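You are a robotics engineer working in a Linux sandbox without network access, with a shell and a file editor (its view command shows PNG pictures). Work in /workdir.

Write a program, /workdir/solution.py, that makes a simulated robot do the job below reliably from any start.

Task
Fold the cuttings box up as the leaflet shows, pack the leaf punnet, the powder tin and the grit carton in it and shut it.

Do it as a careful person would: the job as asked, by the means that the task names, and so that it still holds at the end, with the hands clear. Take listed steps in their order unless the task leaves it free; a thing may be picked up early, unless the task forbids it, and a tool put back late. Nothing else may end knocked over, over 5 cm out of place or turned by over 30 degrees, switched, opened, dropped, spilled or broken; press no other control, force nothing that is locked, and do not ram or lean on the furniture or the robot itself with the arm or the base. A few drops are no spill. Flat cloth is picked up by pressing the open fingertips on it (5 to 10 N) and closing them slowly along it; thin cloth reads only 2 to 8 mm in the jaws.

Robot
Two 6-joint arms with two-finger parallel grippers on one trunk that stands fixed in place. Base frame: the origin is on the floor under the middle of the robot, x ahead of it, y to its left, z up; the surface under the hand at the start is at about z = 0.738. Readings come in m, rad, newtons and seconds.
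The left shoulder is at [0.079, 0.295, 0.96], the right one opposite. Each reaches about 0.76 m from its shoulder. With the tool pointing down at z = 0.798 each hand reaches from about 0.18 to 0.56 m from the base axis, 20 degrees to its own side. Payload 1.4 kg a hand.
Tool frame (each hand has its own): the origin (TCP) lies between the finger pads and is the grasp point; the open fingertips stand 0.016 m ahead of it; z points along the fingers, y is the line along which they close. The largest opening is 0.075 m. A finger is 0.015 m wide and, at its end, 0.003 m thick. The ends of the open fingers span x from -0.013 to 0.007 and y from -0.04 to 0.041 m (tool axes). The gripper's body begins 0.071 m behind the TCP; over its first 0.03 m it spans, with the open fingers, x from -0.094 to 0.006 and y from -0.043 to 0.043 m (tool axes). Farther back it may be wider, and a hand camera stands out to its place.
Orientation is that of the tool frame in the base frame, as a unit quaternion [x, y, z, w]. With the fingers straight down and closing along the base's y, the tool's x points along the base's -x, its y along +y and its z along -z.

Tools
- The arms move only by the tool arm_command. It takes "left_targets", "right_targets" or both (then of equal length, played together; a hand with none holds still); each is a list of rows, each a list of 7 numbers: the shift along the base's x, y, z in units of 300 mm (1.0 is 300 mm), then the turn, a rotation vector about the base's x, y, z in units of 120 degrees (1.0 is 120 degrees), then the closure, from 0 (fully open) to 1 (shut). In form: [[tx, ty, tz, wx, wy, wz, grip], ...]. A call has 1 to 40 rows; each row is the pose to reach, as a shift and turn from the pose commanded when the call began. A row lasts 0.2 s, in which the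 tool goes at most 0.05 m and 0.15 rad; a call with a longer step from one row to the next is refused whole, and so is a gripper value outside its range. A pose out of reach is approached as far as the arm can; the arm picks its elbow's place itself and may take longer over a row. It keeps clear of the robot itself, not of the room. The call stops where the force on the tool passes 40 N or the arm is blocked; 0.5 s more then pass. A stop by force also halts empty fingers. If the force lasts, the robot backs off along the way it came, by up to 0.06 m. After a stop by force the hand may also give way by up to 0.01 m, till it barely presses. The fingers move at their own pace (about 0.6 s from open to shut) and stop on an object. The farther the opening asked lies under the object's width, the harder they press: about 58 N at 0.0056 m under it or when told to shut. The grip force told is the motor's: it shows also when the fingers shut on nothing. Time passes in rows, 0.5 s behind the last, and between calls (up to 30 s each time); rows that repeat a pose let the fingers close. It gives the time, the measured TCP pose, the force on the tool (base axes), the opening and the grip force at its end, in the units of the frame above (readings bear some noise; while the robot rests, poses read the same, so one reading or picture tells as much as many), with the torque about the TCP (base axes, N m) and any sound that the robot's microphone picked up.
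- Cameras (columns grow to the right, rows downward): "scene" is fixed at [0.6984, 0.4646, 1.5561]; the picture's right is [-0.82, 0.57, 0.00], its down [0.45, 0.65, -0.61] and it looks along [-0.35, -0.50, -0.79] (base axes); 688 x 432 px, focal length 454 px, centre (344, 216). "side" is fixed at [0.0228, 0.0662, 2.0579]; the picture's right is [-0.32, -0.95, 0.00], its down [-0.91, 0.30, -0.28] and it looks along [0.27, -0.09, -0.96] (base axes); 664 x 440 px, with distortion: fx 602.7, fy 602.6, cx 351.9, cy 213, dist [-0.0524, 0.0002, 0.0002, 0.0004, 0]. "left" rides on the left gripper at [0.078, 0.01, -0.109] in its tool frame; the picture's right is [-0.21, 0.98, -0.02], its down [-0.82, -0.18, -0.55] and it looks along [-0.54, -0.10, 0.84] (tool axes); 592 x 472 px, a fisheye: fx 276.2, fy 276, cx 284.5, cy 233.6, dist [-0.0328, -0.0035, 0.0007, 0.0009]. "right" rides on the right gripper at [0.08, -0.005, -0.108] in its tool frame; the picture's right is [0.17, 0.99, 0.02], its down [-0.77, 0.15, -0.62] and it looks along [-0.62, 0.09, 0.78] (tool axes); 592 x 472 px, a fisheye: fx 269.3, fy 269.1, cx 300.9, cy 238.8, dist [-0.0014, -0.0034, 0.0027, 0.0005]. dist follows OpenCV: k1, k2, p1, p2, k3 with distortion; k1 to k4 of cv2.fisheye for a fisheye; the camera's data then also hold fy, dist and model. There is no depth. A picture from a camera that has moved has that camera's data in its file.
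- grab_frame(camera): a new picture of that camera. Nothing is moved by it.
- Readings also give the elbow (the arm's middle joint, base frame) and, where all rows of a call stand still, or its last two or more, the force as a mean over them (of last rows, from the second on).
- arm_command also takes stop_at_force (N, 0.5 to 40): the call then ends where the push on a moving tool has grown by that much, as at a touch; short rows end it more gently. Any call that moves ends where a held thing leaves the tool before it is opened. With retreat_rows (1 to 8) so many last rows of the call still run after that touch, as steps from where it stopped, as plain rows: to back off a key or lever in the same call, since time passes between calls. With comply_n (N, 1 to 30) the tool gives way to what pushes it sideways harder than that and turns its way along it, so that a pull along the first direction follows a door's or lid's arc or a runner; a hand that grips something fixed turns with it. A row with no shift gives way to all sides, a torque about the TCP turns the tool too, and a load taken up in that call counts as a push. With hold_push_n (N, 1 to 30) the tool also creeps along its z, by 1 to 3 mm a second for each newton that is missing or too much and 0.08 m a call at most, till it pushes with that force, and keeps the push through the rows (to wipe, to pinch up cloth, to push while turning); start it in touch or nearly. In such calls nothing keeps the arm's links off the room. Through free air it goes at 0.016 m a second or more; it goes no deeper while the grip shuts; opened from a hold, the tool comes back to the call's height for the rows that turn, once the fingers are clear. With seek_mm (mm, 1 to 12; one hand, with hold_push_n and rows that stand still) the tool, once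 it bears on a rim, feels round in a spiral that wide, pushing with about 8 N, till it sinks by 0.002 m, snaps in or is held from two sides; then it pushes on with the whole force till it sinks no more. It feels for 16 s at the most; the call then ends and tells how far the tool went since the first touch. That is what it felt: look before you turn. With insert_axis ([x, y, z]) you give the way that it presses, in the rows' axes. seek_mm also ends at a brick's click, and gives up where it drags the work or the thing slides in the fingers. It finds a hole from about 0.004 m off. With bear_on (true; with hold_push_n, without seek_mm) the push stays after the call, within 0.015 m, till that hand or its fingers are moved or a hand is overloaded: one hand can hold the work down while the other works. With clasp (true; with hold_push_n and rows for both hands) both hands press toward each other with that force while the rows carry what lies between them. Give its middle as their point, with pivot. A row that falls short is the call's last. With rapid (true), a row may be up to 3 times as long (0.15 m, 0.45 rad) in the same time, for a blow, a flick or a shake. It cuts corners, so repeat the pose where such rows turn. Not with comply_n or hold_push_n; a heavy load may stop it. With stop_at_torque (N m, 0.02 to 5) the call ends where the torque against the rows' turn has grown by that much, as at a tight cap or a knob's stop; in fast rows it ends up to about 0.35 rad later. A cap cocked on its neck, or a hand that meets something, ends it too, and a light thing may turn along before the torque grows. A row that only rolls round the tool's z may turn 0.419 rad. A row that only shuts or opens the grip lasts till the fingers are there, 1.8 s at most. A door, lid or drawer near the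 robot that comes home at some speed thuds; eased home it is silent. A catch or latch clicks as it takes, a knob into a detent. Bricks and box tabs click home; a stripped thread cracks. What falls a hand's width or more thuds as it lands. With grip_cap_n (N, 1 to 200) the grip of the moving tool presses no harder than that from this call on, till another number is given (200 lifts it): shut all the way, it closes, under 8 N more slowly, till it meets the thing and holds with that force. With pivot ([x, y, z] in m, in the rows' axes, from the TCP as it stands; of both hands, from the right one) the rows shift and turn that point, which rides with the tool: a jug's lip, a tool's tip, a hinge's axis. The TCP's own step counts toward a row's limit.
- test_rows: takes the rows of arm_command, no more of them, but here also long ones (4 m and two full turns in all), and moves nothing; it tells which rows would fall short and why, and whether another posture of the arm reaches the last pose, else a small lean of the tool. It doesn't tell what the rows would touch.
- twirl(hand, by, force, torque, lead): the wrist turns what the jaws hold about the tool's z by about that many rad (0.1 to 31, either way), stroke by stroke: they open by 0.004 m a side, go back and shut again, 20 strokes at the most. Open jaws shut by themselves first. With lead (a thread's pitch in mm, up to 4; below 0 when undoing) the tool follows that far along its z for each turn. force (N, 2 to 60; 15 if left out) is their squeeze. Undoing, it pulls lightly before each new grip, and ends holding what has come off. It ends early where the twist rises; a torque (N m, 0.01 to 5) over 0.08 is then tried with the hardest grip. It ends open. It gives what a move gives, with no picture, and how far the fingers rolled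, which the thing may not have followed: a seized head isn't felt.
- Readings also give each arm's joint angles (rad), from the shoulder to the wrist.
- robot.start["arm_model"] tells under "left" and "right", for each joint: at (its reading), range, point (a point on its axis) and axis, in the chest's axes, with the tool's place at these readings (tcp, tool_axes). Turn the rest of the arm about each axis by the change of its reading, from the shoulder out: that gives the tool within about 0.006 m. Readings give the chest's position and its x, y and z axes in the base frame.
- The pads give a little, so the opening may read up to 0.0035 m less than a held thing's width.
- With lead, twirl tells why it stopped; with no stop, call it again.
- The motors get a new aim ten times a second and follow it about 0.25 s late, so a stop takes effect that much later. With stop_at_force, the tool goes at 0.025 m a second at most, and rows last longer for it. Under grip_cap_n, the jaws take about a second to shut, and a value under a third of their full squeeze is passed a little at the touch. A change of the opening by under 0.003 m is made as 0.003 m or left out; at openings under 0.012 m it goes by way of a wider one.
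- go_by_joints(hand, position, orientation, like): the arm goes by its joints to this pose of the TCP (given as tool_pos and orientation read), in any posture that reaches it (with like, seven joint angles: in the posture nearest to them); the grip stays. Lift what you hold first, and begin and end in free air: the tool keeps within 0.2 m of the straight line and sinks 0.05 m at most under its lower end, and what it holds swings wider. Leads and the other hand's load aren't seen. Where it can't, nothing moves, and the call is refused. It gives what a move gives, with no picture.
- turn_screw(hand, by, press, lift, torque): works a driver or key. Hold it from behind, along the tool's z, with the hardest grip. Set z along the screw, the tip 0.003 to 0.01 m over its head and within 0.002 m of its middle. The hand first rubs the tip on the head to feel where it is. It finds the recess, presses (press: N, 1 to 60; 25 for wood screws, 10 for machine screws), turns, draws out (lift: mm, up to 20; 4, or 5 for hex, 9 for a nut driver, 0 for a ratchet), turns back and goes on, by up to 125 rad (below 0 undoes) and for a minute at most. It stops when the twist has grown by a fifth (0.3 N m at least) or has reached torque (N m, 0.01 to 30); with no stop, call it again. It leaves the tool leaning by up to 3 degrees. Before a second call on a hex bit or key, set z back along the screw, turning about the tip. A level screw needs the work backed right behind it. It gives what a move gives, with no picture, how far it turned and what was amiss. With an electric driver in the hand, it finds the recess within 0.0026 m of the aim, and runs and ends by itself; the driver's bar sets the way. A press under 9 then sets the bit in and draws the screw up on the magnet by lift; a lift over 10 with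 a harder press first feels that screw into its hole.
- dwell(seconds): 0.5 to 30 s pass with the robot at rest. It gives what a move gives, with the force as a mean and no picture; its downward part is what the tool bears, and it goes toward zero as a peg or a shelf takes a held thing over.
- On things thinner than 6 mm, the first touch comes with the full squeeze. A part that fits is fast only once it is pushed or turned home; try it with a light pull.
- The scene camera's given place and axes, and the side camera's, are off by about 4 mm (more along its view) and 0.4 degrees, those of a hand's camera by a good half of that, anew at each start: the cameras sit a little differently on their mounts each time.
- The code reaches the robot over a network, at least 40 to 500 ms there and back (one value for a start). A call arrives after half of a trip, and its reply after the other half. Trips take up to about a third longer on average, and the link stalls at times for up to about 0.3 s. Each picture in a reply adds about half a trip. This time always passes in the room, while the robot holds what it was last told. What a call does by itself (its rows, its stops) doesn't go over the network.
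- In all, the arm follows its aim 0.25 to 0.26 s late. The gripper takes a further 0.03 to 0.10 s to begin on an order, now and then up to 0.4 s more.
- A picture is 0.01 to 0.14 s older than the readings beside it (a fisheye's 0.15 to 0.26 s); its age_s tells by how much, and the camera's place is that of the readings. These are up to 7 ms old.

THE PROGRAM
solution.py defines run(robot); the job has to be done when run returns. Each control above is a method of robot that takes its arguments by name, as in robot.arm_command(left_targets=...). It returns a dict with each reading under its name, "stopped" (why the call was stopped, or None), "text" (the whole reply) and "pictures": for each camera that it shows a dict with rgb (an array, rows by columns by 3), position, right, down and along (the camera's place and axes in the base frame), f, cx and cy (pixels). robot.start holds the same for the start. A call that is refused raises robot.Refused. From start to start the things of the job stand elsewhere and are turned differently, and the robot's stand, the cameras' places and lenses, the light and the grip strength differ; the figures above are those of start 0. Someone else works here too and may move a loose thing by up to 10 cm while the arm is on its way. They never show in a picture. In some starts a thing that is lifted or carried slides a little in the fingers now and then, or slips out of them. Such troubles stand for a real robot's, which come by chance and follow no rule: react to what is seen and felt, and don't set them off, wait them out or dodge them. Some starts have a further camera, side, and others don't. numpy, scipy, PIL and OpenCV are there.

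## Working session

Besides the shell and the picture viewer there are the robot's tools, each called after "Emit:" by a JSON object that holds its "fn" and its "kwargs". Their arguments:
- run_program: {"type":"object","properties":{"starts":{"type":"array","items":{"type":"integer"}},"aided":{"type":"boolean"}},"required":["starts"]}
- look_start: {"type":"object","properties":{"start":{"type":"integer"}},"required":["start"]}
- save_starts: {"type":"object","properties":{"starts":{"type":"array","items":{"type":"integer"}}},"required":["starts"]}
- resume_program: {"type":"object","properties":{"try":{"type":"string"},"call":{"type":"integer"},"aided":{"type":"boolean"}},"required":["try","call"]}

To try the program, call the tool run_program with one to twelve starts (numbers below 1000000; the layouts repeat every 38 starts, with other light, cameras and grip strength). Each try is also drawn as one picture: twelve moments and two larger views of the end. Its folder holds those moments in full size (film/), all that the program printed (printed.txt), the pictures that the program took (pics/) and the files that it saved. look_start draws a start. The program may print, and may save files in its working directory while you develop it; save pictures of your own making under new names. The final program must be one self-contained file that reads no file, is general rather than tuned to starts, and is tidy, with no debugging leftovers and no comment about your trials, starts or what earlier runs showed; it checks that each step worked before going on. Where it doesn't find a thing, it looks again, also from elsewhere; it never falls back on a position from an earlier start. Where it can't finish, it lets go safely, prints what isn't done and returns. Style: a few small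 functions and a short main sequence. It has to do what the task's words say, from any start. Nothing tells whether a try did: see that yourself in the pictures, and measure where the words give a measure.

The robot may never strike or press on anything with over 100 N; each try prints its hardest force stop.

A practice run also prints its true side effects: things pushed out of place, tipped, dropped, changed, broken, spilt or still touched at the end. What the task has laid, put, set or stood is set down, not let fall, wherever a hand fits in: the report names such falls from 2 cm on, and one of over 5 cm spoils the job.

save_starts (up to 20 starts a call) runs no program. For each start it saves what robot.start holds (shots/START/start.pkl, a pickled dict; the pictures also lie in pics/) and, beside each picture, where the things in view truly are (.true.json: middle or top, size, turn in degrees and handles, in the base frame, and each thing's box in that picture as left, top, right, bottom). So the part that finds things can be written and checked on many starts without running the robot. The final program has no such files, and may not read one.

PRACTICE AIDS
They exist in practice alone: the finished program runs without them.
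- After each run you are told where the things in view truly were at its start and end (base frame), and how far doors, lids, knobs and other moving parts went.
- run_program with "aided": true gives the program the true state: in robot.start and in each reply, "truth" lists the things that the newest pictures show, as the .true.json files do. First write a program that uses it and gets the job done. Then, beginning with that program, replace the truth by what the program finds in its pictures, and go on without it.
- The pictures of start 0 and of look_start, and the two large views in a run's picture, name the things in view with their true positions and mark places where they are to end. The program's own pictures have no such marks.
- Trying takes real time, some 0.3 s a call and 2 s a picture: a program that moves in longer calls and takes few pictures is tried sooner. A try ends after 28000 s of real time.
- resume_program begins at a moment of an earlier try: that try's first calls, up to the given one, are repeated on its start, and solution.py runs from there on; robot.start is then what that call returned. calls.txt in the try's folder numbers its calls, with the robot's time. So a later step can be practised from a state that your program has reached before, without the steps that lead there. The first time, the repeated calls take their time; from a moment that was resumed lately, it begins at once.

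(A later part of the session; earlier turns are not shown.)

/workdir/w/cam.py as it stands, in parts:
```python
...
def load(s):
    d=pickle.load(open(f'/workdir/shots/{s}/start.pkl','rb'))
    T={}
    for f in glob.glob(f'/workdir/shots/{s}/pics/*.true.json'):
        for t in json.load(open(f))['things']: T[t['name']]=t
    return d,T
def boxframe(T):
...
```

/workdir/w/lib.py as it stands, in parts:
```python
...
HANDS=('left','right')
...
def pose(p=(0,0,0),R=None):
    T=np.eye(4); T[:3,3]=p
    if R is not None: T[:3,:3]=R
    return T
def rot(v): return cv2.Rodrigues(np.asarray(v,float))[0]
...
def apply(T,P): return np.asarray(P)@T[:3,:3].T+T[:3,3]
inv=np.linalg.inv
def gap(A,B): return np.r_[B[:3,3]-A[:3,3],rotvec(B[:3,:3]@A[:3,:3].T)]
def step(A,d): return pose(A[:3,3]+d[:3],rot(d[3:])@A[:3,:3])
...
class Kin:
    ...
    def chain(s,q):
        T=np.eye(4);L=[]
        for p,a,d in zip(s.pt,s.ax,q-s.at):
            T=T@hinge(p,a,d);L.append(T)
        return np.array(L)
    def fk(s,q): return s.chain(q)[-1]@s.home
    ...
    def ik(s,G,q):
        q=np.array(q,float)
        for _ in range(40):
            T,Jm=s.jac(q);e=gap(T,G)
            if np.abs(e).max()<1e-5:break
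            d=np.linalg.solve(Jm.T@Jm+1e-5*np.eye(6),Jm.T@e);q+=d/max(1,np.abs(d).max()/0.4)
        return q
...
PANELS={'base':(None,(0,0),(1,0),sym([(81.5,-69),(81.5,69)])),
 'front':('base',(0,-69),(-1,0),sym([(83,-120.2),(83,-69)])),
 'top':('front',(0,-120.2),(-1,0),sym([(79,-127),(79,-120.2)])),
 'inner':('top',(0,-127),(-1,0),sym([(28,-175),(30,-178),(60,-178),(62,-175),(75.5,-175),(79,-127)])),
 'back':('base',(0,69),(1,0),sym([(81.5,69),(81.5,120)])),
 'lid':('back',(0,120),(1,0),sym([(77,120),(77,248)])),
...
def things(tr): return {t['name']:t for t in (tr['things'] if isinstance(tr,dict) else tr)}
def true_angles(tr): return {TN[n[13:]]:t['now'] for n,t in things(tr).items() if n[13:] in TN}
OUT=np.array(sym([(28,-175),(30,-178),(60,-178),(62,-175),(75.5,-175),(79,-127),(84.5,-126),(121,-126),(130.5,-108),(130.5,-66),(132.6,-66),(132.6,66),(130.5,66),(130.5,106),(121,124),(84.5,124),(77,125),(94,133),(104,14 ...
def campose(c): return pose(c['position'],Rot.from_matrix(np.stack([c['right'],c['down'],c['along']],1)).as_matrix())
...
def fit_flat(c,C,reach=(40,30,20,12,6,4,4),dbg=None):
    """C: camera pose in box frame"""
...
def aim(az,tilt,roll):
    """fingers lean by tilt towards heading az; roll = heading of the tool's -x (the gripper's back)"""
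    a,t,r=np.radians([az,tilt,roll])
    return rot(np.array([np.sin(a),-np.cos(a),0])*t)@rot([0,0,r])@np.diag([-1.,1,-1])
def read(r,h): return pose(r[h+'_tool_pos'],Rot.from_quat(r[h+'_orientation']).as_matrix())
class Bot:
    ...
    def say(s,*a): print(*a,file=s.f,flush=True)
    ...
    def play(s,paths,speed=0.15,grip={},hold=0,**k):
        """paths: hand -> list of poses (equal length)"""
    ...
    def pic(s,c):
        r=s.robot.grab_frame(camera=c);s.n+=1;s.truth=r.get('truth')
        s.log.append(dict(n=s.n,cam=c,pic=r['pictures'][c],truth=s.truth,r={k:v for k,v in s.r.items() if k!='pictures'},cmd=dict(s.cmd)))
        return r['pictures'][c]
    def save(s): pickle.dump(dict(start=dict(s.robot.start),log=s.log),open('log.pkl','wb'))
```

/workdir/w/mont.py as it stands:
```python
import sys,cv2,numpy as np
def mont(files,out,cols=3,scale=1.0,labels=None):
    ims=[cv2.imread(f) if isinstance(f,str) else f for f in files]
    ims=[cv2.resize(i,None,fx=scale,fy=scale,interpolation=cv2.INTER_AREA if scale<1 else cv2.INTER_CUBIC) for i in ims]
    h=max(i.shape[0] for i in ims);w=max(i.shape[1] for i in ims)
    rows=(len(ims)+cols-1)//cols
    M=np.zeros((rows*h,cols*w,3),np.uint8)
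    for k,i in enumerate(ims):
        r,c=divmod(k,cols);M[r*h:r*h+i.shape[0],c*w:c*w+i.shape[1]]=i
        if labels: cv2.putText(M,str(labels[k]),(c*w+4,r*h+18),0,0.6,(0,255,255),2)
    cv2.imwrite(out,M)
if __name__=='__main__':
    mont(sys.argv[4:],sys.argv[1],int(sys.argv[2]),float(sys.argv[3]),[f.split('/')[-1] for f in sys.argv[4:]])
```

View /workdir/w/a.png

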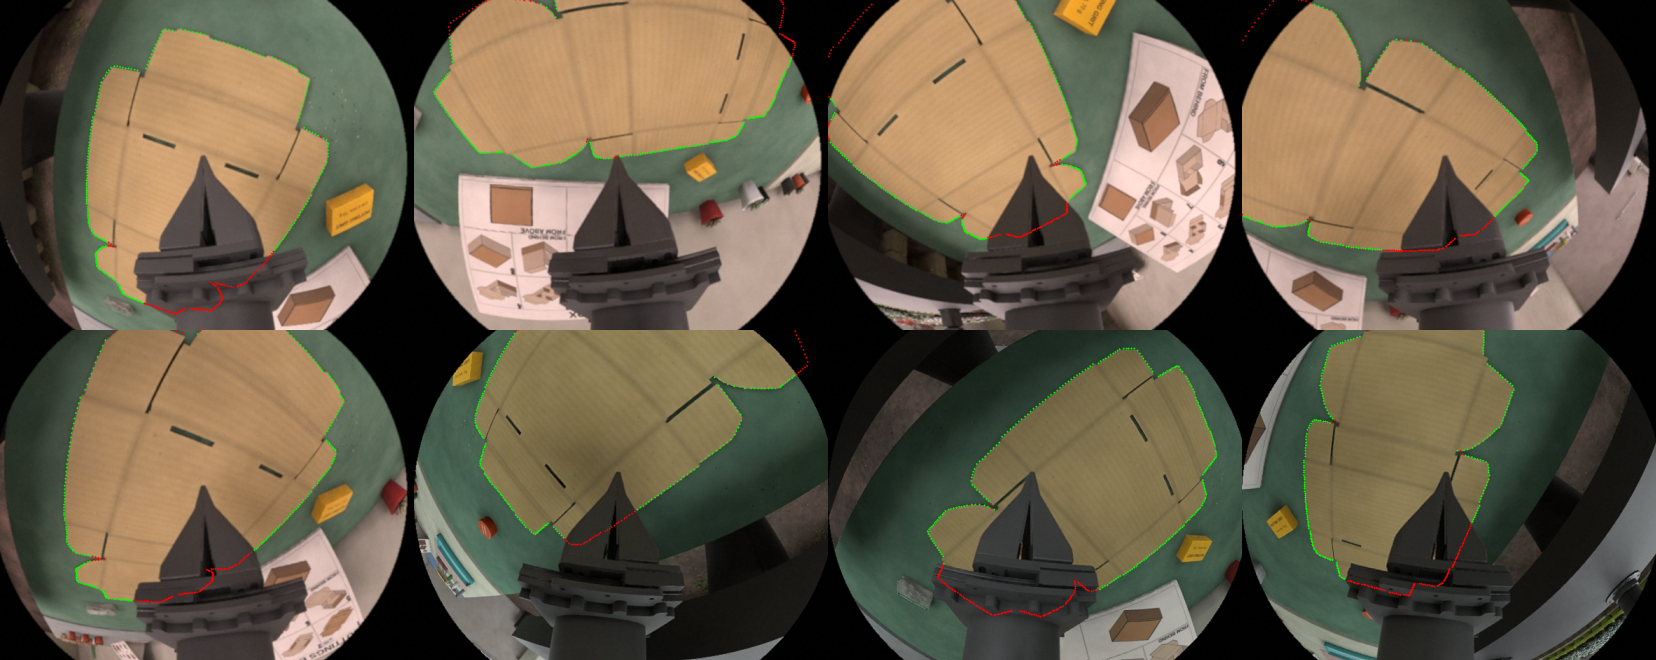

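```bash
cd /workdir && cat > w/cal2.py <<'E'
from lib import *
from scipy.optimize import least_squares
np.set_printoptions(suppress=True,linewidth=200)
D=pickle.load(open('cal1.pkl','rb'))
I=np.eye(4)
sc=np.array([1e3,1e3,1e3,57.3,57.3,57.3])
for (s,h),L in D.items():
    st=pickle.load(open(f'/workdir/shots/{s}/start.pkl','rb'));K=Kin(st,h)
    Q=[K.ik(Tr,q) for q,Tr,Tt,n,_ in L]
    def grav(q):
        Lk=K.chain(q);a=np.einsum('nij,nj->ni',Lk[:,:3,:3],K.ax);p=np.einsum('nij,nj->ni',Lk[:,:3,:3],K.pt)+Lk[:,:3,3]
        T=Lk[-1]@K.home
        com=[(1,(p[1]+p[2])/2,1.3),(2,(p[2]+p[3])/2,0.9),(3,(p[3]+p[4])/2,.45),(4,p[5],.35),(5,apply(T,[-.044,0,-.09]),.6)]
        return np.array([sum(m*np.cross(c-p[j],[0,0,-9.81])@a[j] for k,c,m in com if k>=j) for j in range(6)])
    G=[grav(q) for q in Q]
    for name,use in(('off+cam',[1,0,1,0]),('off+base+cam',[1,1,1,0]),('+sag',[1,1,1,1])):
        def res(x,raw=False):
            x=x.reshape(4,6)*np.array(use)[:,None]
            O=pose(K.pt[0])
            r=np.array([gap(O@step(I,x[1])@inv(O)@K.fk(q+x[0]+x[3]*g)@step(I,x[2]),l[2]) for q,g,l in zip(Q,G,L)])
            if raw: return r
            return np.r_[(r*[1e3,1e3,1e3,200,200,200]).ravel(),x[0]/0.05,x[1]/[.005,.005,.005,.02,.02,.02],x[2]/[.002,.002,.002,.005,.005,.005],x[3]/.01]
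        o=least_squares(res,np.zeros(24),x_scale=.01,loss='soft_l1')
        x=o.x.reshape(4,6)
        print(s,h,len(L),name.ljust(13),(res(o.x,True).std(0)*sc).round(2),*( [np.degrees(x[0]).round(1),(x[1]*sc).round(1),(x[2]*sc).round(1),np.degrees(x[3]).round(2)] if use[3] else []))
from collections import defaultdict
R=defaultdict(list)
for L in D.values():
    for l in L:
        d=l[4]
        for e,m in zip(d['E'][d['ok']],d['mm'][d['ok']]): R[e].append(m)
for e in sorted(R):
    if e<25: print(OUT[e]*1000,OUT[(e+1)%len(OUT)]*1000,np.median(R[e]).round(2),np.median(R.get(48-e,[0])).round(2))
print(np.median(R[49]))
E
cd w; python3 cal2.py
```

```text
0 left 21 off+cam       [2.91 3.36 2.4  0.17 0.3  0.11]
0 left 21 off+base+cam  [1.52 0.81 0.27 0.21 0.17 0.12]
0 left 21 +sag          [1.3  0.7  0.34 0.07 0.1  0.11] [ 0.4 -0.3 -0.   4.1  3.2  1.5] [16.9 -4.7 -5.9 -0.2 -0.7 -0.1] [ 2.4  2.  -1.9 -0.1 -0.1 -0. ] [0.   0.05 0.06 0.68 0.5  0.  ]
0 right 22 off+cam       [0.86 1.14 1.22 0.24 0.19 0.16]
0 right 22 off+base+cam  [0.61 0.61 0.35 0.18 0.17 0.11]
0 right 22 +sag          [0.54 0.48 0.26 0.13 0.1  0.1 ] [ 0.   0.3  0.   0.2 -0.3  0.4] [ 2.9 -0.6 -1.3 -0.1 -1.1  0. ] [ 1.8 -0.8 -1.5 -0.1 -0.2  0. ] [-0.    0.05  0.06  0.7   0.84  0.  ]
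8 left 22 off+cam       [1.23 1.62 1.61 0.38 0.25 0.23]
8 left 22 off+base+cam  [1.13 1.46 0.56 0.24 0.22 0.2 ]
8 left 22 +sag          [0.89 1.4  0.58 0.12 0.22 0.19] [-0.1 -0.3  0.8 -2.3  0.   0.7] [-5.7 -0.9 -0.9  0.1 -1.1  0. ] [-2.9 -0.1 -1.4  0.  -0.1 -0. ] [ 0.    0.07  0.04  0.62  0.48 -0.  ]
8 right 22 off+cam       [1.29 3.25 1.53 0.29 0.5  0.19]
8 right 22 off+base+cam  [0.94 0.76 0.51 0.15 0.36 0.17]
8 right 22 +sag          [0.89 0.66 0.46 0.11 0.35 0.17] [ 0.2 -0.2  1.   2.   0.1 -1.2] [14.7  0.1 -2.1 -0.4 -1.   0. ] [-4.8 -0.3  0.3 -0.1 -0.2 -0. ] [-0.    0.05  0.08  0.56  0.48  0.  ]
23 left 22 off+cam       [0.95 0.91 0.94 0.21 0.26 0.18]
23 left 22 off+base+cam  [0.7  0.83 0.38 0.18 0.23 0.13]
23 left 22 +sag          [0.6  0.63 0.33 0.13 0.15 0.12] [-0.2 -0.1  0.1  0.  -0.8  2.3] [ 1.   2.2 -2.4  0.1 -0.8  0. ] [-0.9  1.8 -2.5  0.1 -0.1 -0. ] [-0.    0.06  0.04  0.63  0.41  0.  ]
23 right 22 off+cam       [0.84 0.67 1.67 0.35 0.21 0.19]
23 right 22 off+base+cam  [0.64 0.55 0.31 0.15 0.19 0.1 ]
23 right 22 +sag          [0.56 0.49 0.27 0.1  0.14 0.1 ] [-0.2  0.3  0.3 -1.8 -1.1 -1.8] [-4.3  0.3 -0.6 -0.1 -1.3 -0. ] [ 0.4 -0.9 -4.3 -0.2 -0.  -0. ] [0.   0.06 0.05 0.57 0.79 0.  ]
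[  30. -178.] [  60. -178.] 0.46 0.51
[  62. -175.] [  75.5 -175. ] 0.64 0.69
[  75.5 -175. ] [  79. -127.] 0.01 -0.0
[  84.5 -126. ] [ 121. -126.] -0.53 -0.31
[ 121. -126.] [ 130.5 -108. ] -0.83 -0.86
[ 130.5 -108. ] [130.5 -66. ] 0.0 0.01
[132.6 -66. ] [132.6  66. ] -0.0 -0.0
[130.5  66. ] [130.5 106. ] 0.01 0.0
[130.5 106. ] [121. 124.] -0.55 -0.6
[121. 124.] [ 84.5 124. ] 0.03 0.01
[ 77. 125.] [ 94. 133.] -0.4 -0.41
[ 94. 133.] [104. 145.] -0.02 -0.01
[104. 145.] [120. 173.] 0.08 0.04
[120. 173.] [120. 225.] 0.0 -0.0
[120. 225.] [ 77. 241.] 0.02 0.03
[ 72. 248.] [ 60.5 291. ] 0.03 0.01
[ 60.5 291. ] [-60.5 291. ] -0.0 -0.0
0.5872026970507789
```

```bash
cd /workdir
cat > w/exp.py <<'E'
from lib import *
from cam import load,boxframe
from scipy.optimize import least_squares
import os
np.set_printoptions(suppress=True,linewidth=200)
I=np.eye(4)
def grav(K,q):
    Lk=K.chain(q);a=np.einsum('nij,nj->ni',Lk[:,:3,:3],K.ax);p=np.einsum('nij,nj->ni',Lk[:,:3,:3],K.pt)+Lk[:,:3,3]
    T=Lk[-1]@K.home
    com=[(1,(p[1]+p[2])/2,1.3),(2,(p[2]+p[3])/2,0.9),(3,(p[3]+p[4])/2,.45),(4,p[5],.35),(5,apply(T,[-.044,0,-.09]),.6)]
    return np.array([sum(m*np.cross(c-p[j],[0,0,-9.81])@a[j] for k,c,m in com if k>=j) for j in range(6)])
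def true_fk(K,x,q,g=None):
    O=pose(K.pt[0]);g=grav(K,q) if g is None else g
    return O@step(I,x[1])@inv(O)@K.fk(q+x[0]+x[3]*g)
def calib(s,h):
    f=f'/workdir/w/cal_{s}_{h}.npy'
    if os.path.exists(f): return np.load(f)
    L=pickle.load(open('/workdir/w/cal1.pkl','rb'))[s,h];K=Kin(load(s)[0],h)
    Q=[K.ik(l[1],l[0]) for l in L];G=[grav(K,q) for q in Q]
    def res(x):
        x=x.reshape(4,6)
        r=np.array([gap(true_fk(K,x,q,g)@step(I,x[2]),l[2]) for q,g,l in zip(Q,G,L)])
        return np.r_[(r*[1e3,1e3,1e3,200,200,200]).ravel(),x[0]/0.05,x[1]/[.01,.01,.01,.02,.02,.02],x[2]/[.003,.003,.003,.005,.005,.005],x[3]/.01]
    x=least_squares(res,np.zeros(24),x_scale=.01,loss='soft_l1').x.reshape(4,6);np.save(f,x);return x
TIP=np.array([0.002,0,0.016])
class Exp(Bot):
    def __init__(s,robot,start):
        super().__init__(robot);d,T=load(start);s.B=pose(*boxframe(T));s.B[2,3]-=0.0015
        s.K={h:Kin(d,h) for h in HANDS};s.x={h:calib(start,h) for h in HANDS};s.ang={}
    def P(s,p,az=0,tilt=0,roll=0,tip=TIP):
        R=aim(az,tilt,roll);return s.B@pose(np.array(p)/1000-R@tip,R)
    def tocmd(s,h,T):
        K=s.K[h];C=T;q=s.q(h)
        for _ in range(3):
            q=K.ik(C,q);C=step(C,gap(true_fk(K,s.x[h],q),T))
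        if (q<K.range[:,0]).any() or (q>K.range[:,1]).any(): s.say('  LIMIT',h,q.round(2))
        return C
    def now(s,h): K=s.K[h];return inv(s.B)@true_fk(K,s.x[h],K.ik(read(s.r,h),s.q(h)))
    def go(s,h,*T,grip=None,tag='',**k):
        s.play({h:[s.tocmd(h,t) for t in T]},grip={} if grip is None else {h:grip},**k)
        s.say(s.n,tag,h[0],'want',(apply(inv(s.B)@T[-1],TIP)*1000).round(1),'is',(apply(s.now(h),TIP)*1000).round(1),'F',(np.array(s.r.get(h+'_mean force',s.r[h+'_contact_force']))@s.B[:3,:3]).round(1),'w',s.r[h+'_width'])
    def see(s,*cams,update=False):
        for c in cams:
            s.pic(c);s.ang.update(true_angles(s.truth));t=things(s.truth).get('cuttings box')
        if t:
            c=np.array(t['centre']);yaw=t['yaw']
            s.say(s.n,'   box',(apply(inv(s.B),c)*1000).round(0),yaw,t.get('tilt'),{k:v for k,v in s.ang.items() if abs(v)>0.5})
            if update: s.B=pose([*c[:2],s.B[2,3]],rot([0,0,np.radians(yaw)]))
if __name__=='__main__':
    for s in(0,8,23):
        for h in HANDS: calib(s,h)
E
cd w; python3 exp.py; cd ..; cat > solution.py <<'E'
import sys;sys.path.insert(0,'/workdir/w')
from exp import *
def run(robot):
    b=Exp(robot,0);P=b.P;F,B='left','right'
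    b.go(B,P((0,300,120),-90,20,90),grip=1)
    b.go(F,P((0,150,60),110,35,200),grip=1)
    for z in(10,6,3,0,-3,-6,-9): b.go(F,P((0,150,z),110,35,200),hold=3,speed=.05)
    b.go(B,P((0,302,20),-90,20,90))
    for z in(6,4,2,0,-2,-3): b.go(B,P((0,302,z),-90,20,90),hold=3,speed=.05)
    b.see('right')
    for y in(298,294,290,286,282): b.go(B,P((0,y,-2),-90,20,90),hold=3,speed=.05)
    b.see('right')
    for a in(10,20,40,60,90):
        b.go(B,P((0,248+35*np.cos(np.radians(a))+a/18,35*np.sin(np.radians(a))-2),-90,20,90),hold=3,speed=.05);b.see('right')
    b.go(B,P((0,300,35),-90,20,90));b.see('right')
    robot.dwell(seconds=20);b.see('right')
    b.save()
E
```

```text
(no output)
```

Emit:
{"fn": "run_program", "kwargs": {"starts": [0], "aided": true}}

```text
start 0: the program ran to its end; ended at 67 s after 37 calls; force stops 0; side effects: flat box lid is still touched; picture: runs/005_start0/film.png
truly, at the start (base frame, m): cuttings box middle [0.387, 0.072, 0.739], turned -174.0 degrees; leaf punnet middle [0.358, -0.304, 0.748], turned 26.0 degrees; cuttings box inside top [0.387, 0.07, 0.741], turned -174.0 degrees; powder tin middle [0.362, 0.353, 0.748], turned -54.0 degrees; grit carton middle [0.577, 0.16, 0.748], turned -134.0 degrees; cuttings box right lid wing middle [0.311, -0.124, 0.739], turned to 0.0 degrees (shut 90.0, open 0.0); cuttings box right back ear middle [0.29, -0.033, 0.739], turned to 0.0 degrees (shut 90.0, open 0.0); cuttings box lid middle [0.406, -0.111, 0.739], turned to -0.0 degrees (shut 90.0, open 0.0); cuttings box back wall middle [0.397, -0.022, 0.739], turned to -0.0 degrees (shut 90.0, open 0.0); cuttings box inner wall middle [0.371, 0.223, 0.739], turned to -0.0 degrees (shut 90.0, open 0.0);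 cuttings box lid flap middle [0.415, -0.196, 0.739], turned to 0.0 degrees (shut 90.0, open 0.0); cuttings box wall top middle [0.374, 0.195, 0.739], turned to -0.0 degrees (shut 90.0, open 0.0); cuttings box right side middle [0.28, 0.061, 0.739], turned to -0.0 degrees (shut 90.0, open 0.0); cuttings box front wall middle [0.377, 0.166, 0.739], turned to -0.0 degrees (shut 90.0, open 0.0); cuttings box right front ear middle [0.27, 0.155, 0.739], turned to -0.0 degrees (shut 90.0, open 0.0); cuttings box left lid wing middle [0.502, -0.104, 0.739], turned to 0.0 degrees (shut 90.0, open 0.0)
truly, at the end (base frame, m): cuttings box middle [0.389, 0.068, 0.739], turned -174.0 degrees; leaf punnet middle [0.358, -0.304, 0.748], turned 26.0 degrees; cuttings box inside top [0.389, 0.067, 0.741], turned -174.0 degrees; powder tin middle [0.362, 0.353, 0.748], turned -54.0 degrees; grit carton middle [0.577, 0.16, 0.748], turned -134.0 degrees; cuttings box lid middle [0.408, -0.115, 0.739], turned to 0.0 degrees (shut 90.0, open 0.0); cuttings box back wall middle [0.399, -0.026, 0.739], turned to -0.0 degrees (shut 90.0, open 0.0); cuttings box lid flap middle [0.418, -0.199, 0.739], turned to 0.0 degrees (shut 90.0, open 0.0); cuttings box left lid wing middle [0.504, -0.108, 0.739], turned to 0.0 degrees (shut 90.0, open 0.0); cuttings box right lid wing middle [0.313, -0.128, 0.739], turned to 0.0 degrees (shut 90.0, open 0.0); cuttings box left back ear middle [0.505, -0.014, 0.739], turned to -0.0 degrees (shut 90.0, open 0.0); cuttings box right back ear middle [0.292, -0.037, 0.739], turned to -0.0 degrees (shut 90.0, open 0.0); cuttings box left side middle [0.495, 0.08, 0.739], turned to 0.0 degrees (shut 90.0, open 0.0); cuttings box right side middle [0.282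, 0.057, 0.739], turned to 0.0 degrees (shut 90.0, open 0.0); cuttings box front wall middle [0.378, 0.163, 0.739], turned to 0.0 degrees (shut 90.0, open 0.0); cuttings box left front ear middle [0.485, 0.174, 0.739], turned to 0.0 degrees (shut 90.0, open 0.0)
truly, parts that move: cuttings box right lid wing turns from 90 (shut) to 0 (open) degrees: 0 at the start, 0 to 0 on the way, 0 at the end; cuttings box right back ear turns from 90 (shut) to 0 (open) degrees: 0 at the start, 0 to 0 on the way, -0 at the end; cuttings box lid turns from 90 (shut) to 0 (open) degrees: -0 at the start, -0 to -0 on the way, 0 at the end; cuttings box back wall turns from 90 (shut) to 0 (open) degrees: -0 at the start, -0 to -0 on the way, -0 at the end; cuttings box inner wall turns from 90 (shut) to 0 (open) degrees: -0 at the start, -0 to -0 on the way, -0 at the end; cuttings box lid flap turns from 90 (shut) to 0 (open) degrees: 0 at the start, 0 to 0 on the way, 0 at the end; cuttings box wall top turns from 90 (shut) to 0 (open) degrees: -0 at the start, -0 to -0 on the way, -0 at the end; cuttings box right side turns from 90 (shut) to 0 (open) degrees: -0 at the start, -0 to -0 on the way, 0 at the end
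```

```bash
cd /workdir && cat $(ls -d runs/* | tail -1)/log.txt
```

```text
1  r want [  0. 300. 120.] is [  0.9 301.3 121.5] F [ 3.9 -0.6  0.8] w 0.0
2  l want [  0. 150.  60.] is [ -2.6 151.3  62.7] F [-3.1  1.9  0.4] w 0.0
3  l want [  0. 150.  10.] is [ -1.1 150.5  13.5] F [-0.8  0.   1. ] w 0.0
4  l want [  0. 150.   6.] is [  0.2 151.2   8.2] F [ 0.4 -1.1  1.5] w 0.0
5  l want [  0. 150.   3.] is [ -0.1 150.9   6.1] F [-0.2 -0.3  1.4] w 0.0
6  l want [  0. 150.   0.] is [ -0.3 150.9   2.9] F [ 0.3 -0.6  1.5] w 0.0
7  l want [  0. 150.  -3.] is [ -0.9 151.4   2.7] F [-0.2 -0.   1.3] w 0.0
8  l want [  0. 150.  -6.] is [ -1.4 152.1   2.5] F [-0.1 -0.3  2.3] w 0.0
9  l want [  0. 150.  -9.] is [ -3.6 154.8   2. ] F [ 2.7 -2.5  4.3] w 0.0
10  r want [  0. 302.  20.] is [ -1.1 303.   20.7] F [ 1.8 -0.5  1.4] w 0.0
11  r want [  0. 302.   6.] is [ -0.8 302.3   6.3] F [0.1 0.  1.6] w 0.0
12  r want [  0. 302.   4.] is [ -0.  301.8   4.9] F [-0.4  0.4  1. ] w 0.0
13  r want [  0. 302.   2.] is [  1.  302.    2.9] F [ 1.1 -0.1  1. ] w 0.0
14  r want [  0. 302.  -0.] is [  0.9 302.5   2.7] F [ 1.8 -0.4  2.1] w 0.0
15  r want [  0. 302.  -2.] is [  0.8 302.7   2.7] F [ 1.9 -0.4  2.8] w 0.0
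16  r want [  0. 302.  -3.] is [  0.6 302.5   2.5] F [ 3.2 -0.3  3.6] w 0.0
17    box [-1.  4.  1.] -174.0 0 {}
18  r want [  0. 298.  -2.] is [  0.5 300.9   2.5] F [0.  2.3 2.8] w 0.0
19  r want [  0. 294.  -2.] is [  0.3 300.4   2.6] F [-1.8  4.1  2.3] w 0.0
20  r want [  0. 290.  -2.] is [  0.1 299.8   2.7] F [1.4 5.6 5.2] w 0.0
21  r want [  0. 286.  -2.] is [ -1.2 297.4   2.7] F [-0.4  7.1  5.8] w 0.0
22  r want [  0. 282.  -2.] is [ -3.1 292.1   2.4] F [-1.4  4.6  3.1] w 0.0
23    box [-2.  4.  1.] -174.0 0 {}
24  r want [  0.  283.    4.1] is [ -2.8 292.    2.8] F [-0.6  2.9 -0.2] w 0.0
25    box [-2.  4.  1.] -174.0 0 {}
26  r want [  0. 282.  10.] is [ -0.4 284.9   6.2] F [-2.3  0.8 -2. ] w 0.0
27    box [-2.  4.  1.] -174.0 0 {}
28  r want [  0.  277.   20.5] is [  0.1 279.9  18.3] F [-3.3  1.2 -2. ] w 0.0
29    box [-2.  4.  1.] -174.0 0 {}
30  r want [  0.  268.8  28.3] is [  0.1 271.3  25.8] F [-1.4  0.7 -1.7] w 0.0
31    box [-2.  4.  1.] -174.0 0 {}
32  r want [  0. 253.  33.] is [  0.1 254.7  30.7] F [-2.   0.8 -1.1] w 0.0
33    box [-2.  4.  1.] -174.0 0 {}
34  r want [  0. 300.  35.] is [ -1.1 300.8  36.2] F [ 0.1 -0.1  0.8] w 0.0
35    box [-2.  4.  1.] -174.0 0 {}
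36    box [-2.  4.  1.] -174.0 0 {}
```

```bash
cd /workdir && cat > solution.py <<'E'
import sys;sys.path.insert(0,'/workdir/w')
from exp import *
def run(robot):
    b=Exp(robot,0);P=b.P;F,B='left','right'
    b.go(F,P((0,-200,200),0,0,180),grip=1)
    for az,tilt in[(0,0)]+[(a,t) for a in(180,0,-90,90) for t in(10,20,35,50) if not(a in(0,90) and t>40)]:
        p=np.array([70,200,0])
        b.go(B,P(p+(0,0,20),az,tilt,180),grip=1)
        b.go(B,P(p+(0,0,-3),az,tilt,180),hold=3,speed=.03,tag=(az,tilt));b.pic(B)
        if tilt in(0,35):
            b.go(B,P(p+(0,0,-15),az,tilt,180),hold=3,speed=.03);b.pic(B)
        b.go(B,P(p+(0,0,20),az,tilt,180))
    b.go(B,P((0,110,60),0,0,90),grip=0)
    b.go(F,P((-10,-60,130),90,60,-90));b.pic(B);b.pic(F)
    b.go(F,P((-10,0,120),90,60,-90));b.pic(B)
    b.go(F,P((-10,-60,130),90,60,-90))
    b.go(F,P((-10,-60,130),90,60,180))
    b.go(F,P((-10,30,120),90,60,180));b.pic(B);b.pic('scene')
    b.save()
E
```

```text
(no output)
```

Emit:
{"fn": "run_program", "kwargs": {"starts": [0]}}

```text
start 0: the program ran to its end; ended at 96 s after 82 calls; force stops 0; side effects: none; picture: runs/006_start0/film.png
truly, at the start (base frame, m): cuttings box middle [0.387, 0.072, 0.739], turned -174.0 degrees; leaf punnet middle [0.358, -0.304, 0.748], turned 26.0 degrees; cuttings box inside top [0.387, 0.07, 0.741], turned -174.0 degrees; powder tin middle [0.362, 0.353, 0.748], turned -54.0 degrees; grit carton middle [0.577, 0.16, 0.748], turned -134.0 degrees; cuttings box right lid wing middle [0.311, -0.124, 0.739], turned to 0.0 degrees (shut 90.0, open 0.0); cuttings box right back ear middle [0.29, -0.033, 0.739], turned to 0.0 degrees (shut 90.0, open 0.0); cuttings box lid middle [0.406, -0.111,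 0.739], turned to -0.0 degrees (shut 90.0, open 0.0); cuttings box back wall middle [0.397, -0.022, 0.739], turned to -0.0 degrees (shut 90.0, open 0.0); cuttings box inner wall middle [0.371, 0.223, 0.739], turned to -0.0 degrees (shut 90.0, open 0.0); cuttings box lid flap middle [0.415, -0.196, 0.739], turned to 0.0 degrees (shut 90.0, open 0.0); cuttings box wall top middle [0.374, 0.195, 0.739], turned to -0.0 degrees (shut 90.0, open 0.0); cuttings box right side middle [0.28, 0.061, 0.739], turned to -0.0 degrees (shut 90.0, open 0.0); cuttings box front wall middle [0.377, 0.166, 0.739], turned to -0.0 degrees (shut 90.0, open 0.0); cuttings box right front ear middle [0.27, 0.155, 0.739], turned to -0.0 degrees (shut 90.0, open 0.0); cuttings box left lid wing middle [0.502, -0.104, 0.739], turned to 0.0 degrees (shut 90.0, open 0.0)
truly, at the end (base frame, m): cuttings box middle [0.398, 0.081, 0.739], turned -174.0 degrees; leaf punnet middle [0.358, -0.304, 0.748], turned 26.0 degrees; cuttings box inside top [0.398, 0.079, 0.741], turned -174.0 degrees; powder tin middle [0.362, 0.353, 0.748], turned -54.0 degrees; grit carton middle [0.577, 0.16, 0.748], turned -134.0 degrees; cuttings box back wall middle [0.408, -0.014, 0.739], turned to -0.0 degrees (shut 90.0, open 0.0); cuttings box lid middle [0.418, -0.103, 0.739], turned to 0.0 degrees (shut 90.0, open 0.0); cuttings box right back ear middle [0.301, -0.025, 0.739], turned to 0.0 degrees (shut 90.0, open 0.0); cuttings box right lid wing middle [0.322, -0.116, 0.739], turned to 0.0 degrees (shut 90.0, open 0.0); cuttings box left back ear middle [0.514, -0.001, 0.739], turned to -0.0 degrees (shut 90.0, open 0.0); cuttings box left lid wing middle [0.513, -0.095, 0.739], turned to 0.0 degrees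 (shut 90.0, open 0.0); cuttings box lid flap middle [0.427, -0.187, 0.739], turned to 0.0 degrees (shut 90.0, open 0.0); cuttings box right side middle [0.291, 0.069, 0.739], turned to 0.0 degrees (shut 90.0, open 0.0); cuttings box left side middle [0.504, 0.092, 0.739], turned to 0.0 degrees (shut 90.0, open 0.0); cuttings box front wall middle [0.387, 0.175, 0.739], turned to 0.0 degrees (shut 90.0, open 0.0); cuttings box wall top middle [0.384, 0.204, 0.739], turned to -0.0 degrees (shut 90.0, open 0.0)
truly, parts that move: cuttings box right lid wing turns from 90 (shut) to 0 (open) degrees: 0 at the start, 0 to 0.1 on the way, 0 at the end; cuttings box right back ear turns from 90 (shut) to 0 (open) degrees: 0 at the start, 0 to 0 on the way, 0 at the end; cuttings box lid turns from 90 (shut) to 0 (open) degrees: -0 at the start, -0 to -0 on the way, 0 at the end; cuttings box back wall turns from 90 (shut) to 0 (open) degrees: -0 at the start, -0 to -0 on the way, -0 at the end; cuttings box inner wall turns from 90 (shut) to 0 (open) degrees: -0 at the start, -0 to -0 on the way, -0 at the end; cuttings box lid flap turns from 90 (shut) to 0 (open) degrees: 0 at the start, 0 to 0 on the way, 0 at the end; cuttings box wall top turns from 90 (shut) to 0 (open) degrees: -0 at the start, -0 to -0 on the way, -0 at the end; cuttings box right side turns from 90 (shut) to 0 (open) degrees: -0 at the start, -0 to -0 on the way, 0 at the end
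```

```bash
cd /workdir && R=$(ls -d runs/* | tail -1); grep -v ' 20\.\] is' $R/log.txt | grep -E 'LIMIT|call| l want'; cat > w/tipshape.py <<'E'
from exp import *
import sys
L=pickle.load(open(sys.argv[1]+'/log.pkl','rb'));d,T=load(0);B=pose(*boxframe(T));h='right';K=Kin(d,h);x=calib(0,h)
A=[];Y=[]
for e in L['log'][:-5]:
    C0=campose(e['pic']);Tr=read(e['r'],h);q=K.ik(Tr,np.array(e['r'][h+'_joint angles'])[J])
    X=step(I,x[2])@inv(Tr)@C0;Tm=true_fk(K,x,q)
    C,n,sd=fit_flat(e['pic'],inv(B)@Tm@X)
    Tt=C@inv(X);dn=-Tt[2,:3]
    _,Jm=K.jac(q);tau=Jm.T@np.r_[e['r'][h+'_mean force'],e['r'][h+'_ft_torque']];dq=K.ik(e['cmd'][h],q)-q
    print(n,dn.round(2),'support',((Tt[2,3]-.0015)*1000).round(1),'kin',(((inv(B)@Tm)[2,3]-.0015)*1000).round(1),'tau',tau.round(2),'dq',(dq*1000).round(0))
    A.append(dq);Y.append(tau)
A=np.array(A);Y=np.array(Y);print((A*Y).sum(0)/(A*A).sum(0))
from mont import mont
g=lambda i:(255*(i/255.)**0.7).astype(np.uint8)
mont([g(e['pic']['rgb'][...,::-1]) for e in L['log'][-4:]],'/workdir/w/a.png',2,1.2)
E
python3 w/tipshape.py $R
```

```text
1  l want [   0. -200.  200.] is [   1.5 -202.7  198.6] F [ 6.3 -0.1 -1.9] w 0.0
73  l want [-10. -60. 130.] is [ -8.3 -59.7 127. ] F [-0.7 -1.5  0.4] w 0.0
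76  l want [-10.   0. 120.] is [-11.3   0.5 125.2] F [-0.7 -1.   1.5] w 0.0
78  l want [-10. -60. 130.] is [ -9.7 -58.7 127.7] F [ 0.7  1.3 -0.5] w 0.0
79  l want [-10. -60. 130.] is [ -9.8 -61.6 128.8] F [-3.4 -1.4 -0.5] w 0.0
80  l want [-10.  30. 120.] is [-10.2  29.9 120.9] F [ 5.3 -0.5  2.7] w 0.0
232 [ 0.01 -0.    1.  ] support 15.5 kin 15.5 tau [-0.06 -1.68 -0.82  0.16 -0.06 -0.01] dq [ -2.  16.   1. -10.  -1.  -3.]
234 [ 0.01 -0.    1.  ] support 15.8 kin 14.9 tau [-0.15 -2.94 -1.    0.75 -0.11 -0.01] dq [ -1.  47.   6. -46.   2.  -2.]
226 [ 0.18 -0.    0.98] support 16.5 kin 16.2 tau [-0.06 -1.49 -1.04 -0.17 -0.02  0.03] dq [  2.  15.   9. -20.   4.   1.]
232 [ 0.34 -0.01  0.94] support 16.4 kin 16.2 tau [ 0.01 -1.46  0.13  0.51  0.01 -0.03] dq [  4.  23.   2. -23.   7.   6.]
236 [ 0.59 -0.01  0.81] support 16.1 kin 15.5 tau [-0.11 -1.51  0.16  0.17  0.31 -0.11] dq [-1. 28. -3. -7. -6. -0.]
225 [ 0.64 -0.02  0.77] support 15.6 kin 14.2 tau [ 0.24 -3.53  0.1   0.04  0.39 -0.16] dq [ -3.  51.  -1.  21. -23.   7.]
162 [ 0.79 -0.03  0.61] support 14.6 kin 13.8 tau [-0.04 -0.94 -0.26 -0.36  0.16 -0.02] dq [ 4. 18. -1. 23.  3. -1.]
233 [-0.17 -0.    0.99] support 16.7 kin 16.6 tau [-0.16 -1.29 -0.63  0.18 -0.06  0.04] dq [  0.  18.   4. -15.   2.  -3.]
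242 [-0.34  0.    0.94] support 17.6 kin 17.1 tau [ 0.06 -1.03  0.41  1.03 -0.08 -0.08] dq [ -1.  18.   8. -22.  -1.  -2.]
284 [-0.57  0.    0.82] support 16.6 kin 15.9 tau [ 0.44 -0.36  1.07  1.42 -0.07 -0.08] dq [ -2.  25.  -8. -16.   1.  -5.]
277 [-0.58  0.    0.81] support 16.4 kin 15.4 tau [ 0.12 -1.75  0.33  1.71 -0.1  -0.02] dq [ -0.  41.  -0. -51.   6.  -4.]
264 [ 0.   -0.17  0.98] support 15.6 kin 15.1 tau [ 0.07 -1.06  0.02  0.57 -0.22  0.03] dq [ -0.  13.   6. -15.   2.  -3.]
250 [ 0.   -0.34  0.94] support 15.5 kin 15.1 tau [ 0.08 -0.91 -0.01  0.35 -0.2   0.02] dq [ -2.  20.  -1. -13.  -1.  -6.]
233 [ 0.   -0.58  0.82] support 14.0 kin 13.1 tau [-0.13 -1.17 -0.06  0.4  -0.29  0.06] dq [ -0.  21.  -6. -11.   4.  -1.]
227 [-0.01 -0.61  0.79] support 13.5 kin 11.8 tau [-0.29 -2.05  0.15  0.93 -0.77  0.17] dq [ 13.  37.  -1. -41.  48.  -5.]
204 [-0.   -0.77  0.63] support 11.9 kin 10.8 tau [ 0.26 -0.35  0.56  0.56 -0.48  0.21] dq [  0.  15.   0. -14.  13.  -7.]
200 [-0.    0.17  0.99] support 15.8 kin 15.6 tau [-0.03 -1.01 -0.19  0.39  0.01 -0.02] dq [  0.  14.   4. -17.   3.  -2.]
171 [0.   0.33 0.94] support 15.5 kin 15.6 tau [-0.07 -0.72  0.36  0.74  0.08 -0.07] dq [  4.  18.   1. -14.   6.   2.]
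134 [-0.    0.57  0.82] support 13.8 kin 14.3 tau [ 0.18 -0.98 -0.08  0.55  0.13 -0.1 ] dq [  2.  20.  -4. -12.   3.   6.]
130 [-0.    0.58  0.82] support 13.7 kin 13.4 tau [ 0.11 -2.12 -0.16  1.25  0.21 -0.19] dq [  1.  42.   0. -43.  -5.  10.]
[-19.64746742 -56.48436943 -59.25742534 -26.1724234  -17.12757294 -14.00711862]
```

View /workdir/w/a.png

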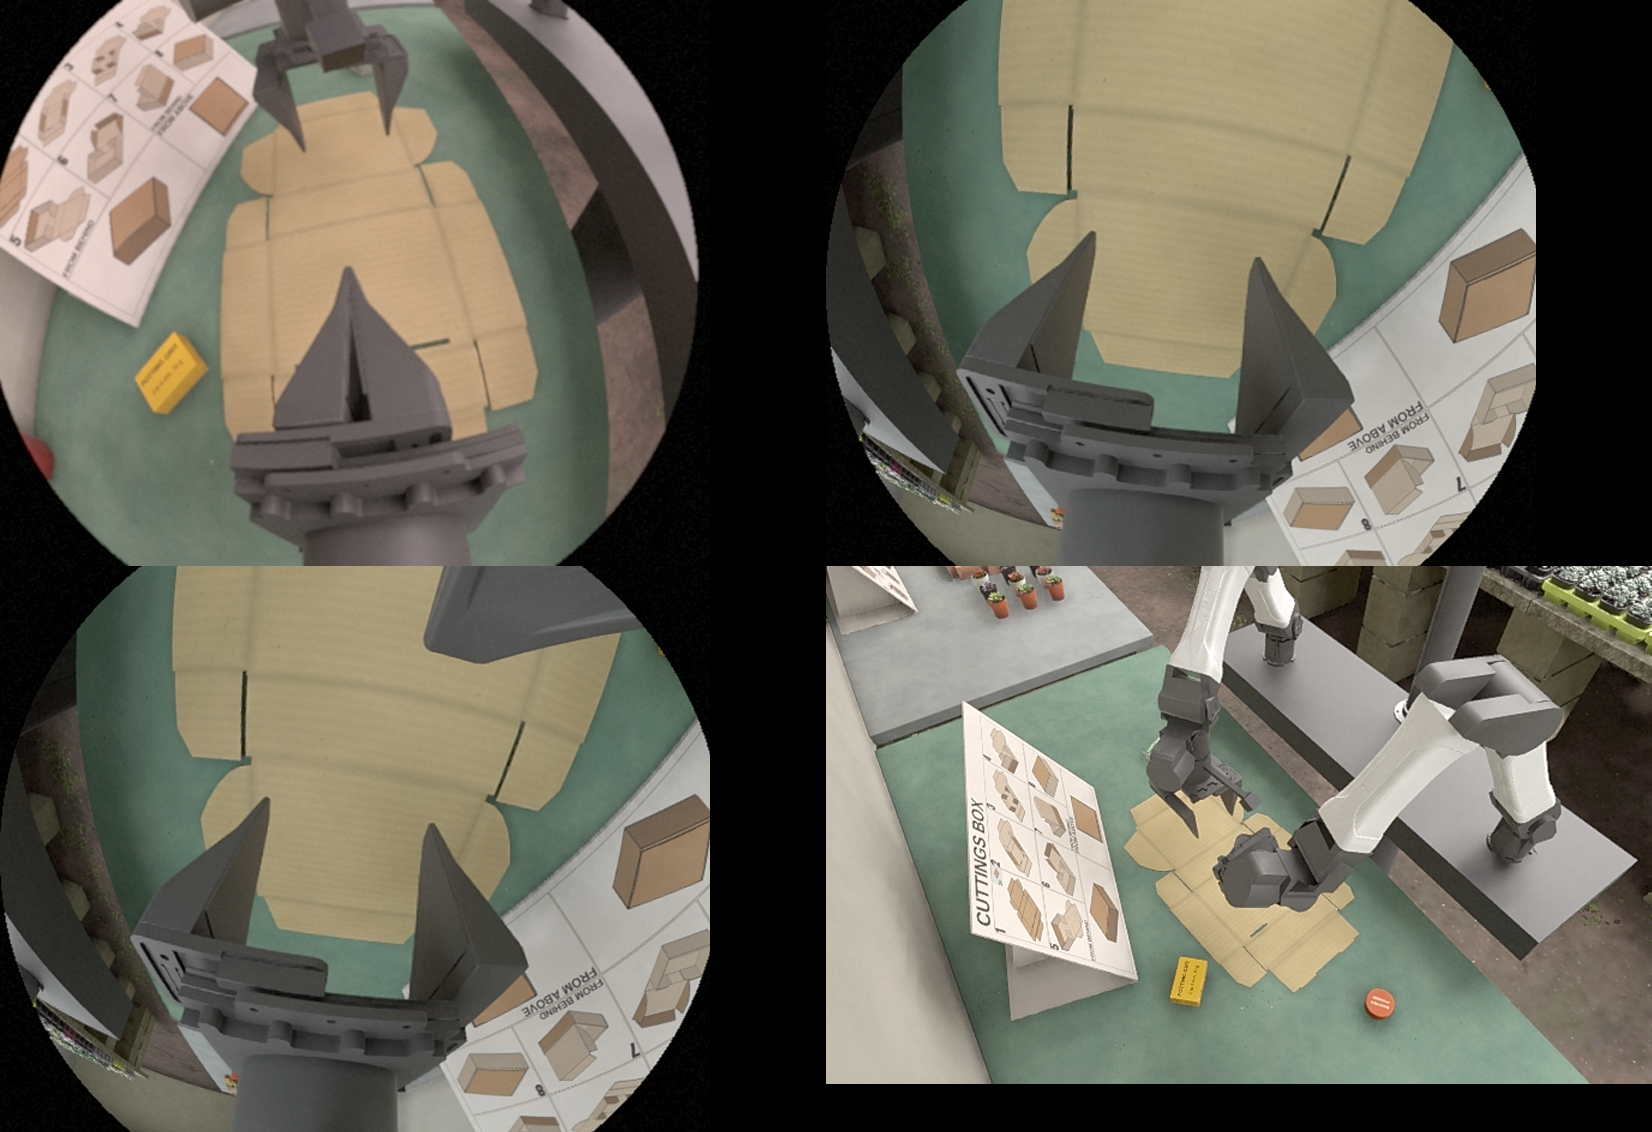

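```bash
cd /workdir
python3 - <<'E'
s=open('w/exp.py').read()
s=s.replace("TIP=np.array([0.002,0,0.016])","TIP=np.array([-0.0005,0,0.0158]);KP=np.array([80,80,80,30,15,10.])")
s=s.replace("def tocmd(s,h,T):","def tocmd(s,h,T,push=None):")
s=s.replace("        return C\n","        if push is not None: C=K.fk(q+K.jac(q)[1][:3].T@(s.B[:3,:3]@np.array(push,float))/KP)\n        return C\n")
s=s.replace("tag='',**k):","tag='',push=None,**k):").replace("s.tocmd(h,t) for","s.tocmd(h,t,push) for")
open('w/exp.py','w').write(s)
E
cat > solution.py <<'E'
import sys;sys.path.insert(0,'/workdir/w')
from exp import *
def run(robot):
    b=Exp(robot,0);P=b.P;F,B='left','right'
    O=(-90,35,180)
    b.go(B,P((0,300,120),*O),grip=1)
    b.go(F,P((0,150,30),110,35,200),grip=1)
    for f in(1,5,10,15): b.go(F,P((0,150,4),110,35,200),hold=3,speed=.05,push=(0,0,-f))
    b.go(B,P((0,298,20),*O))
    b.go(B,P((0,298,1),*O),hold=3,speed=.05,push=(0,0,-1.5))
    b.see('right')
    for f in(2,5,8): b.go(B,P((0,292,1),*O),hold=3,speed=.05,push=(0,-f,-1))
    b.see('right')
    for a in(10,20,40):
        c,s=np.cos(np.radians(a)),np.sin(np.radians(a))
        b.go(B,P((0,248+44*c,44*s+1),*O),hold=3,speed=.03,push=(0,-7*c,-5*s));b.see('right')
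    b.go(B,P((0,265,22),*O),hold=3);b.see('right')
    b.go(B,P((0,251,22),*O),hold=3);b.see('right')
    b.go(B,P((0,300,25),*O));b.see('right')
    robot.dwell(seconds=20);b.see('right')
    O=(-90,55,180)
    b.go(B,P((0,230,25),*O),hold=3);b.see('right')
    b.go(B,P((0,300,25),*O));b.see('right')
    robot.dwell(seconds=20);b.see('right')
    b.save()
E
```

```text
(no output)
```

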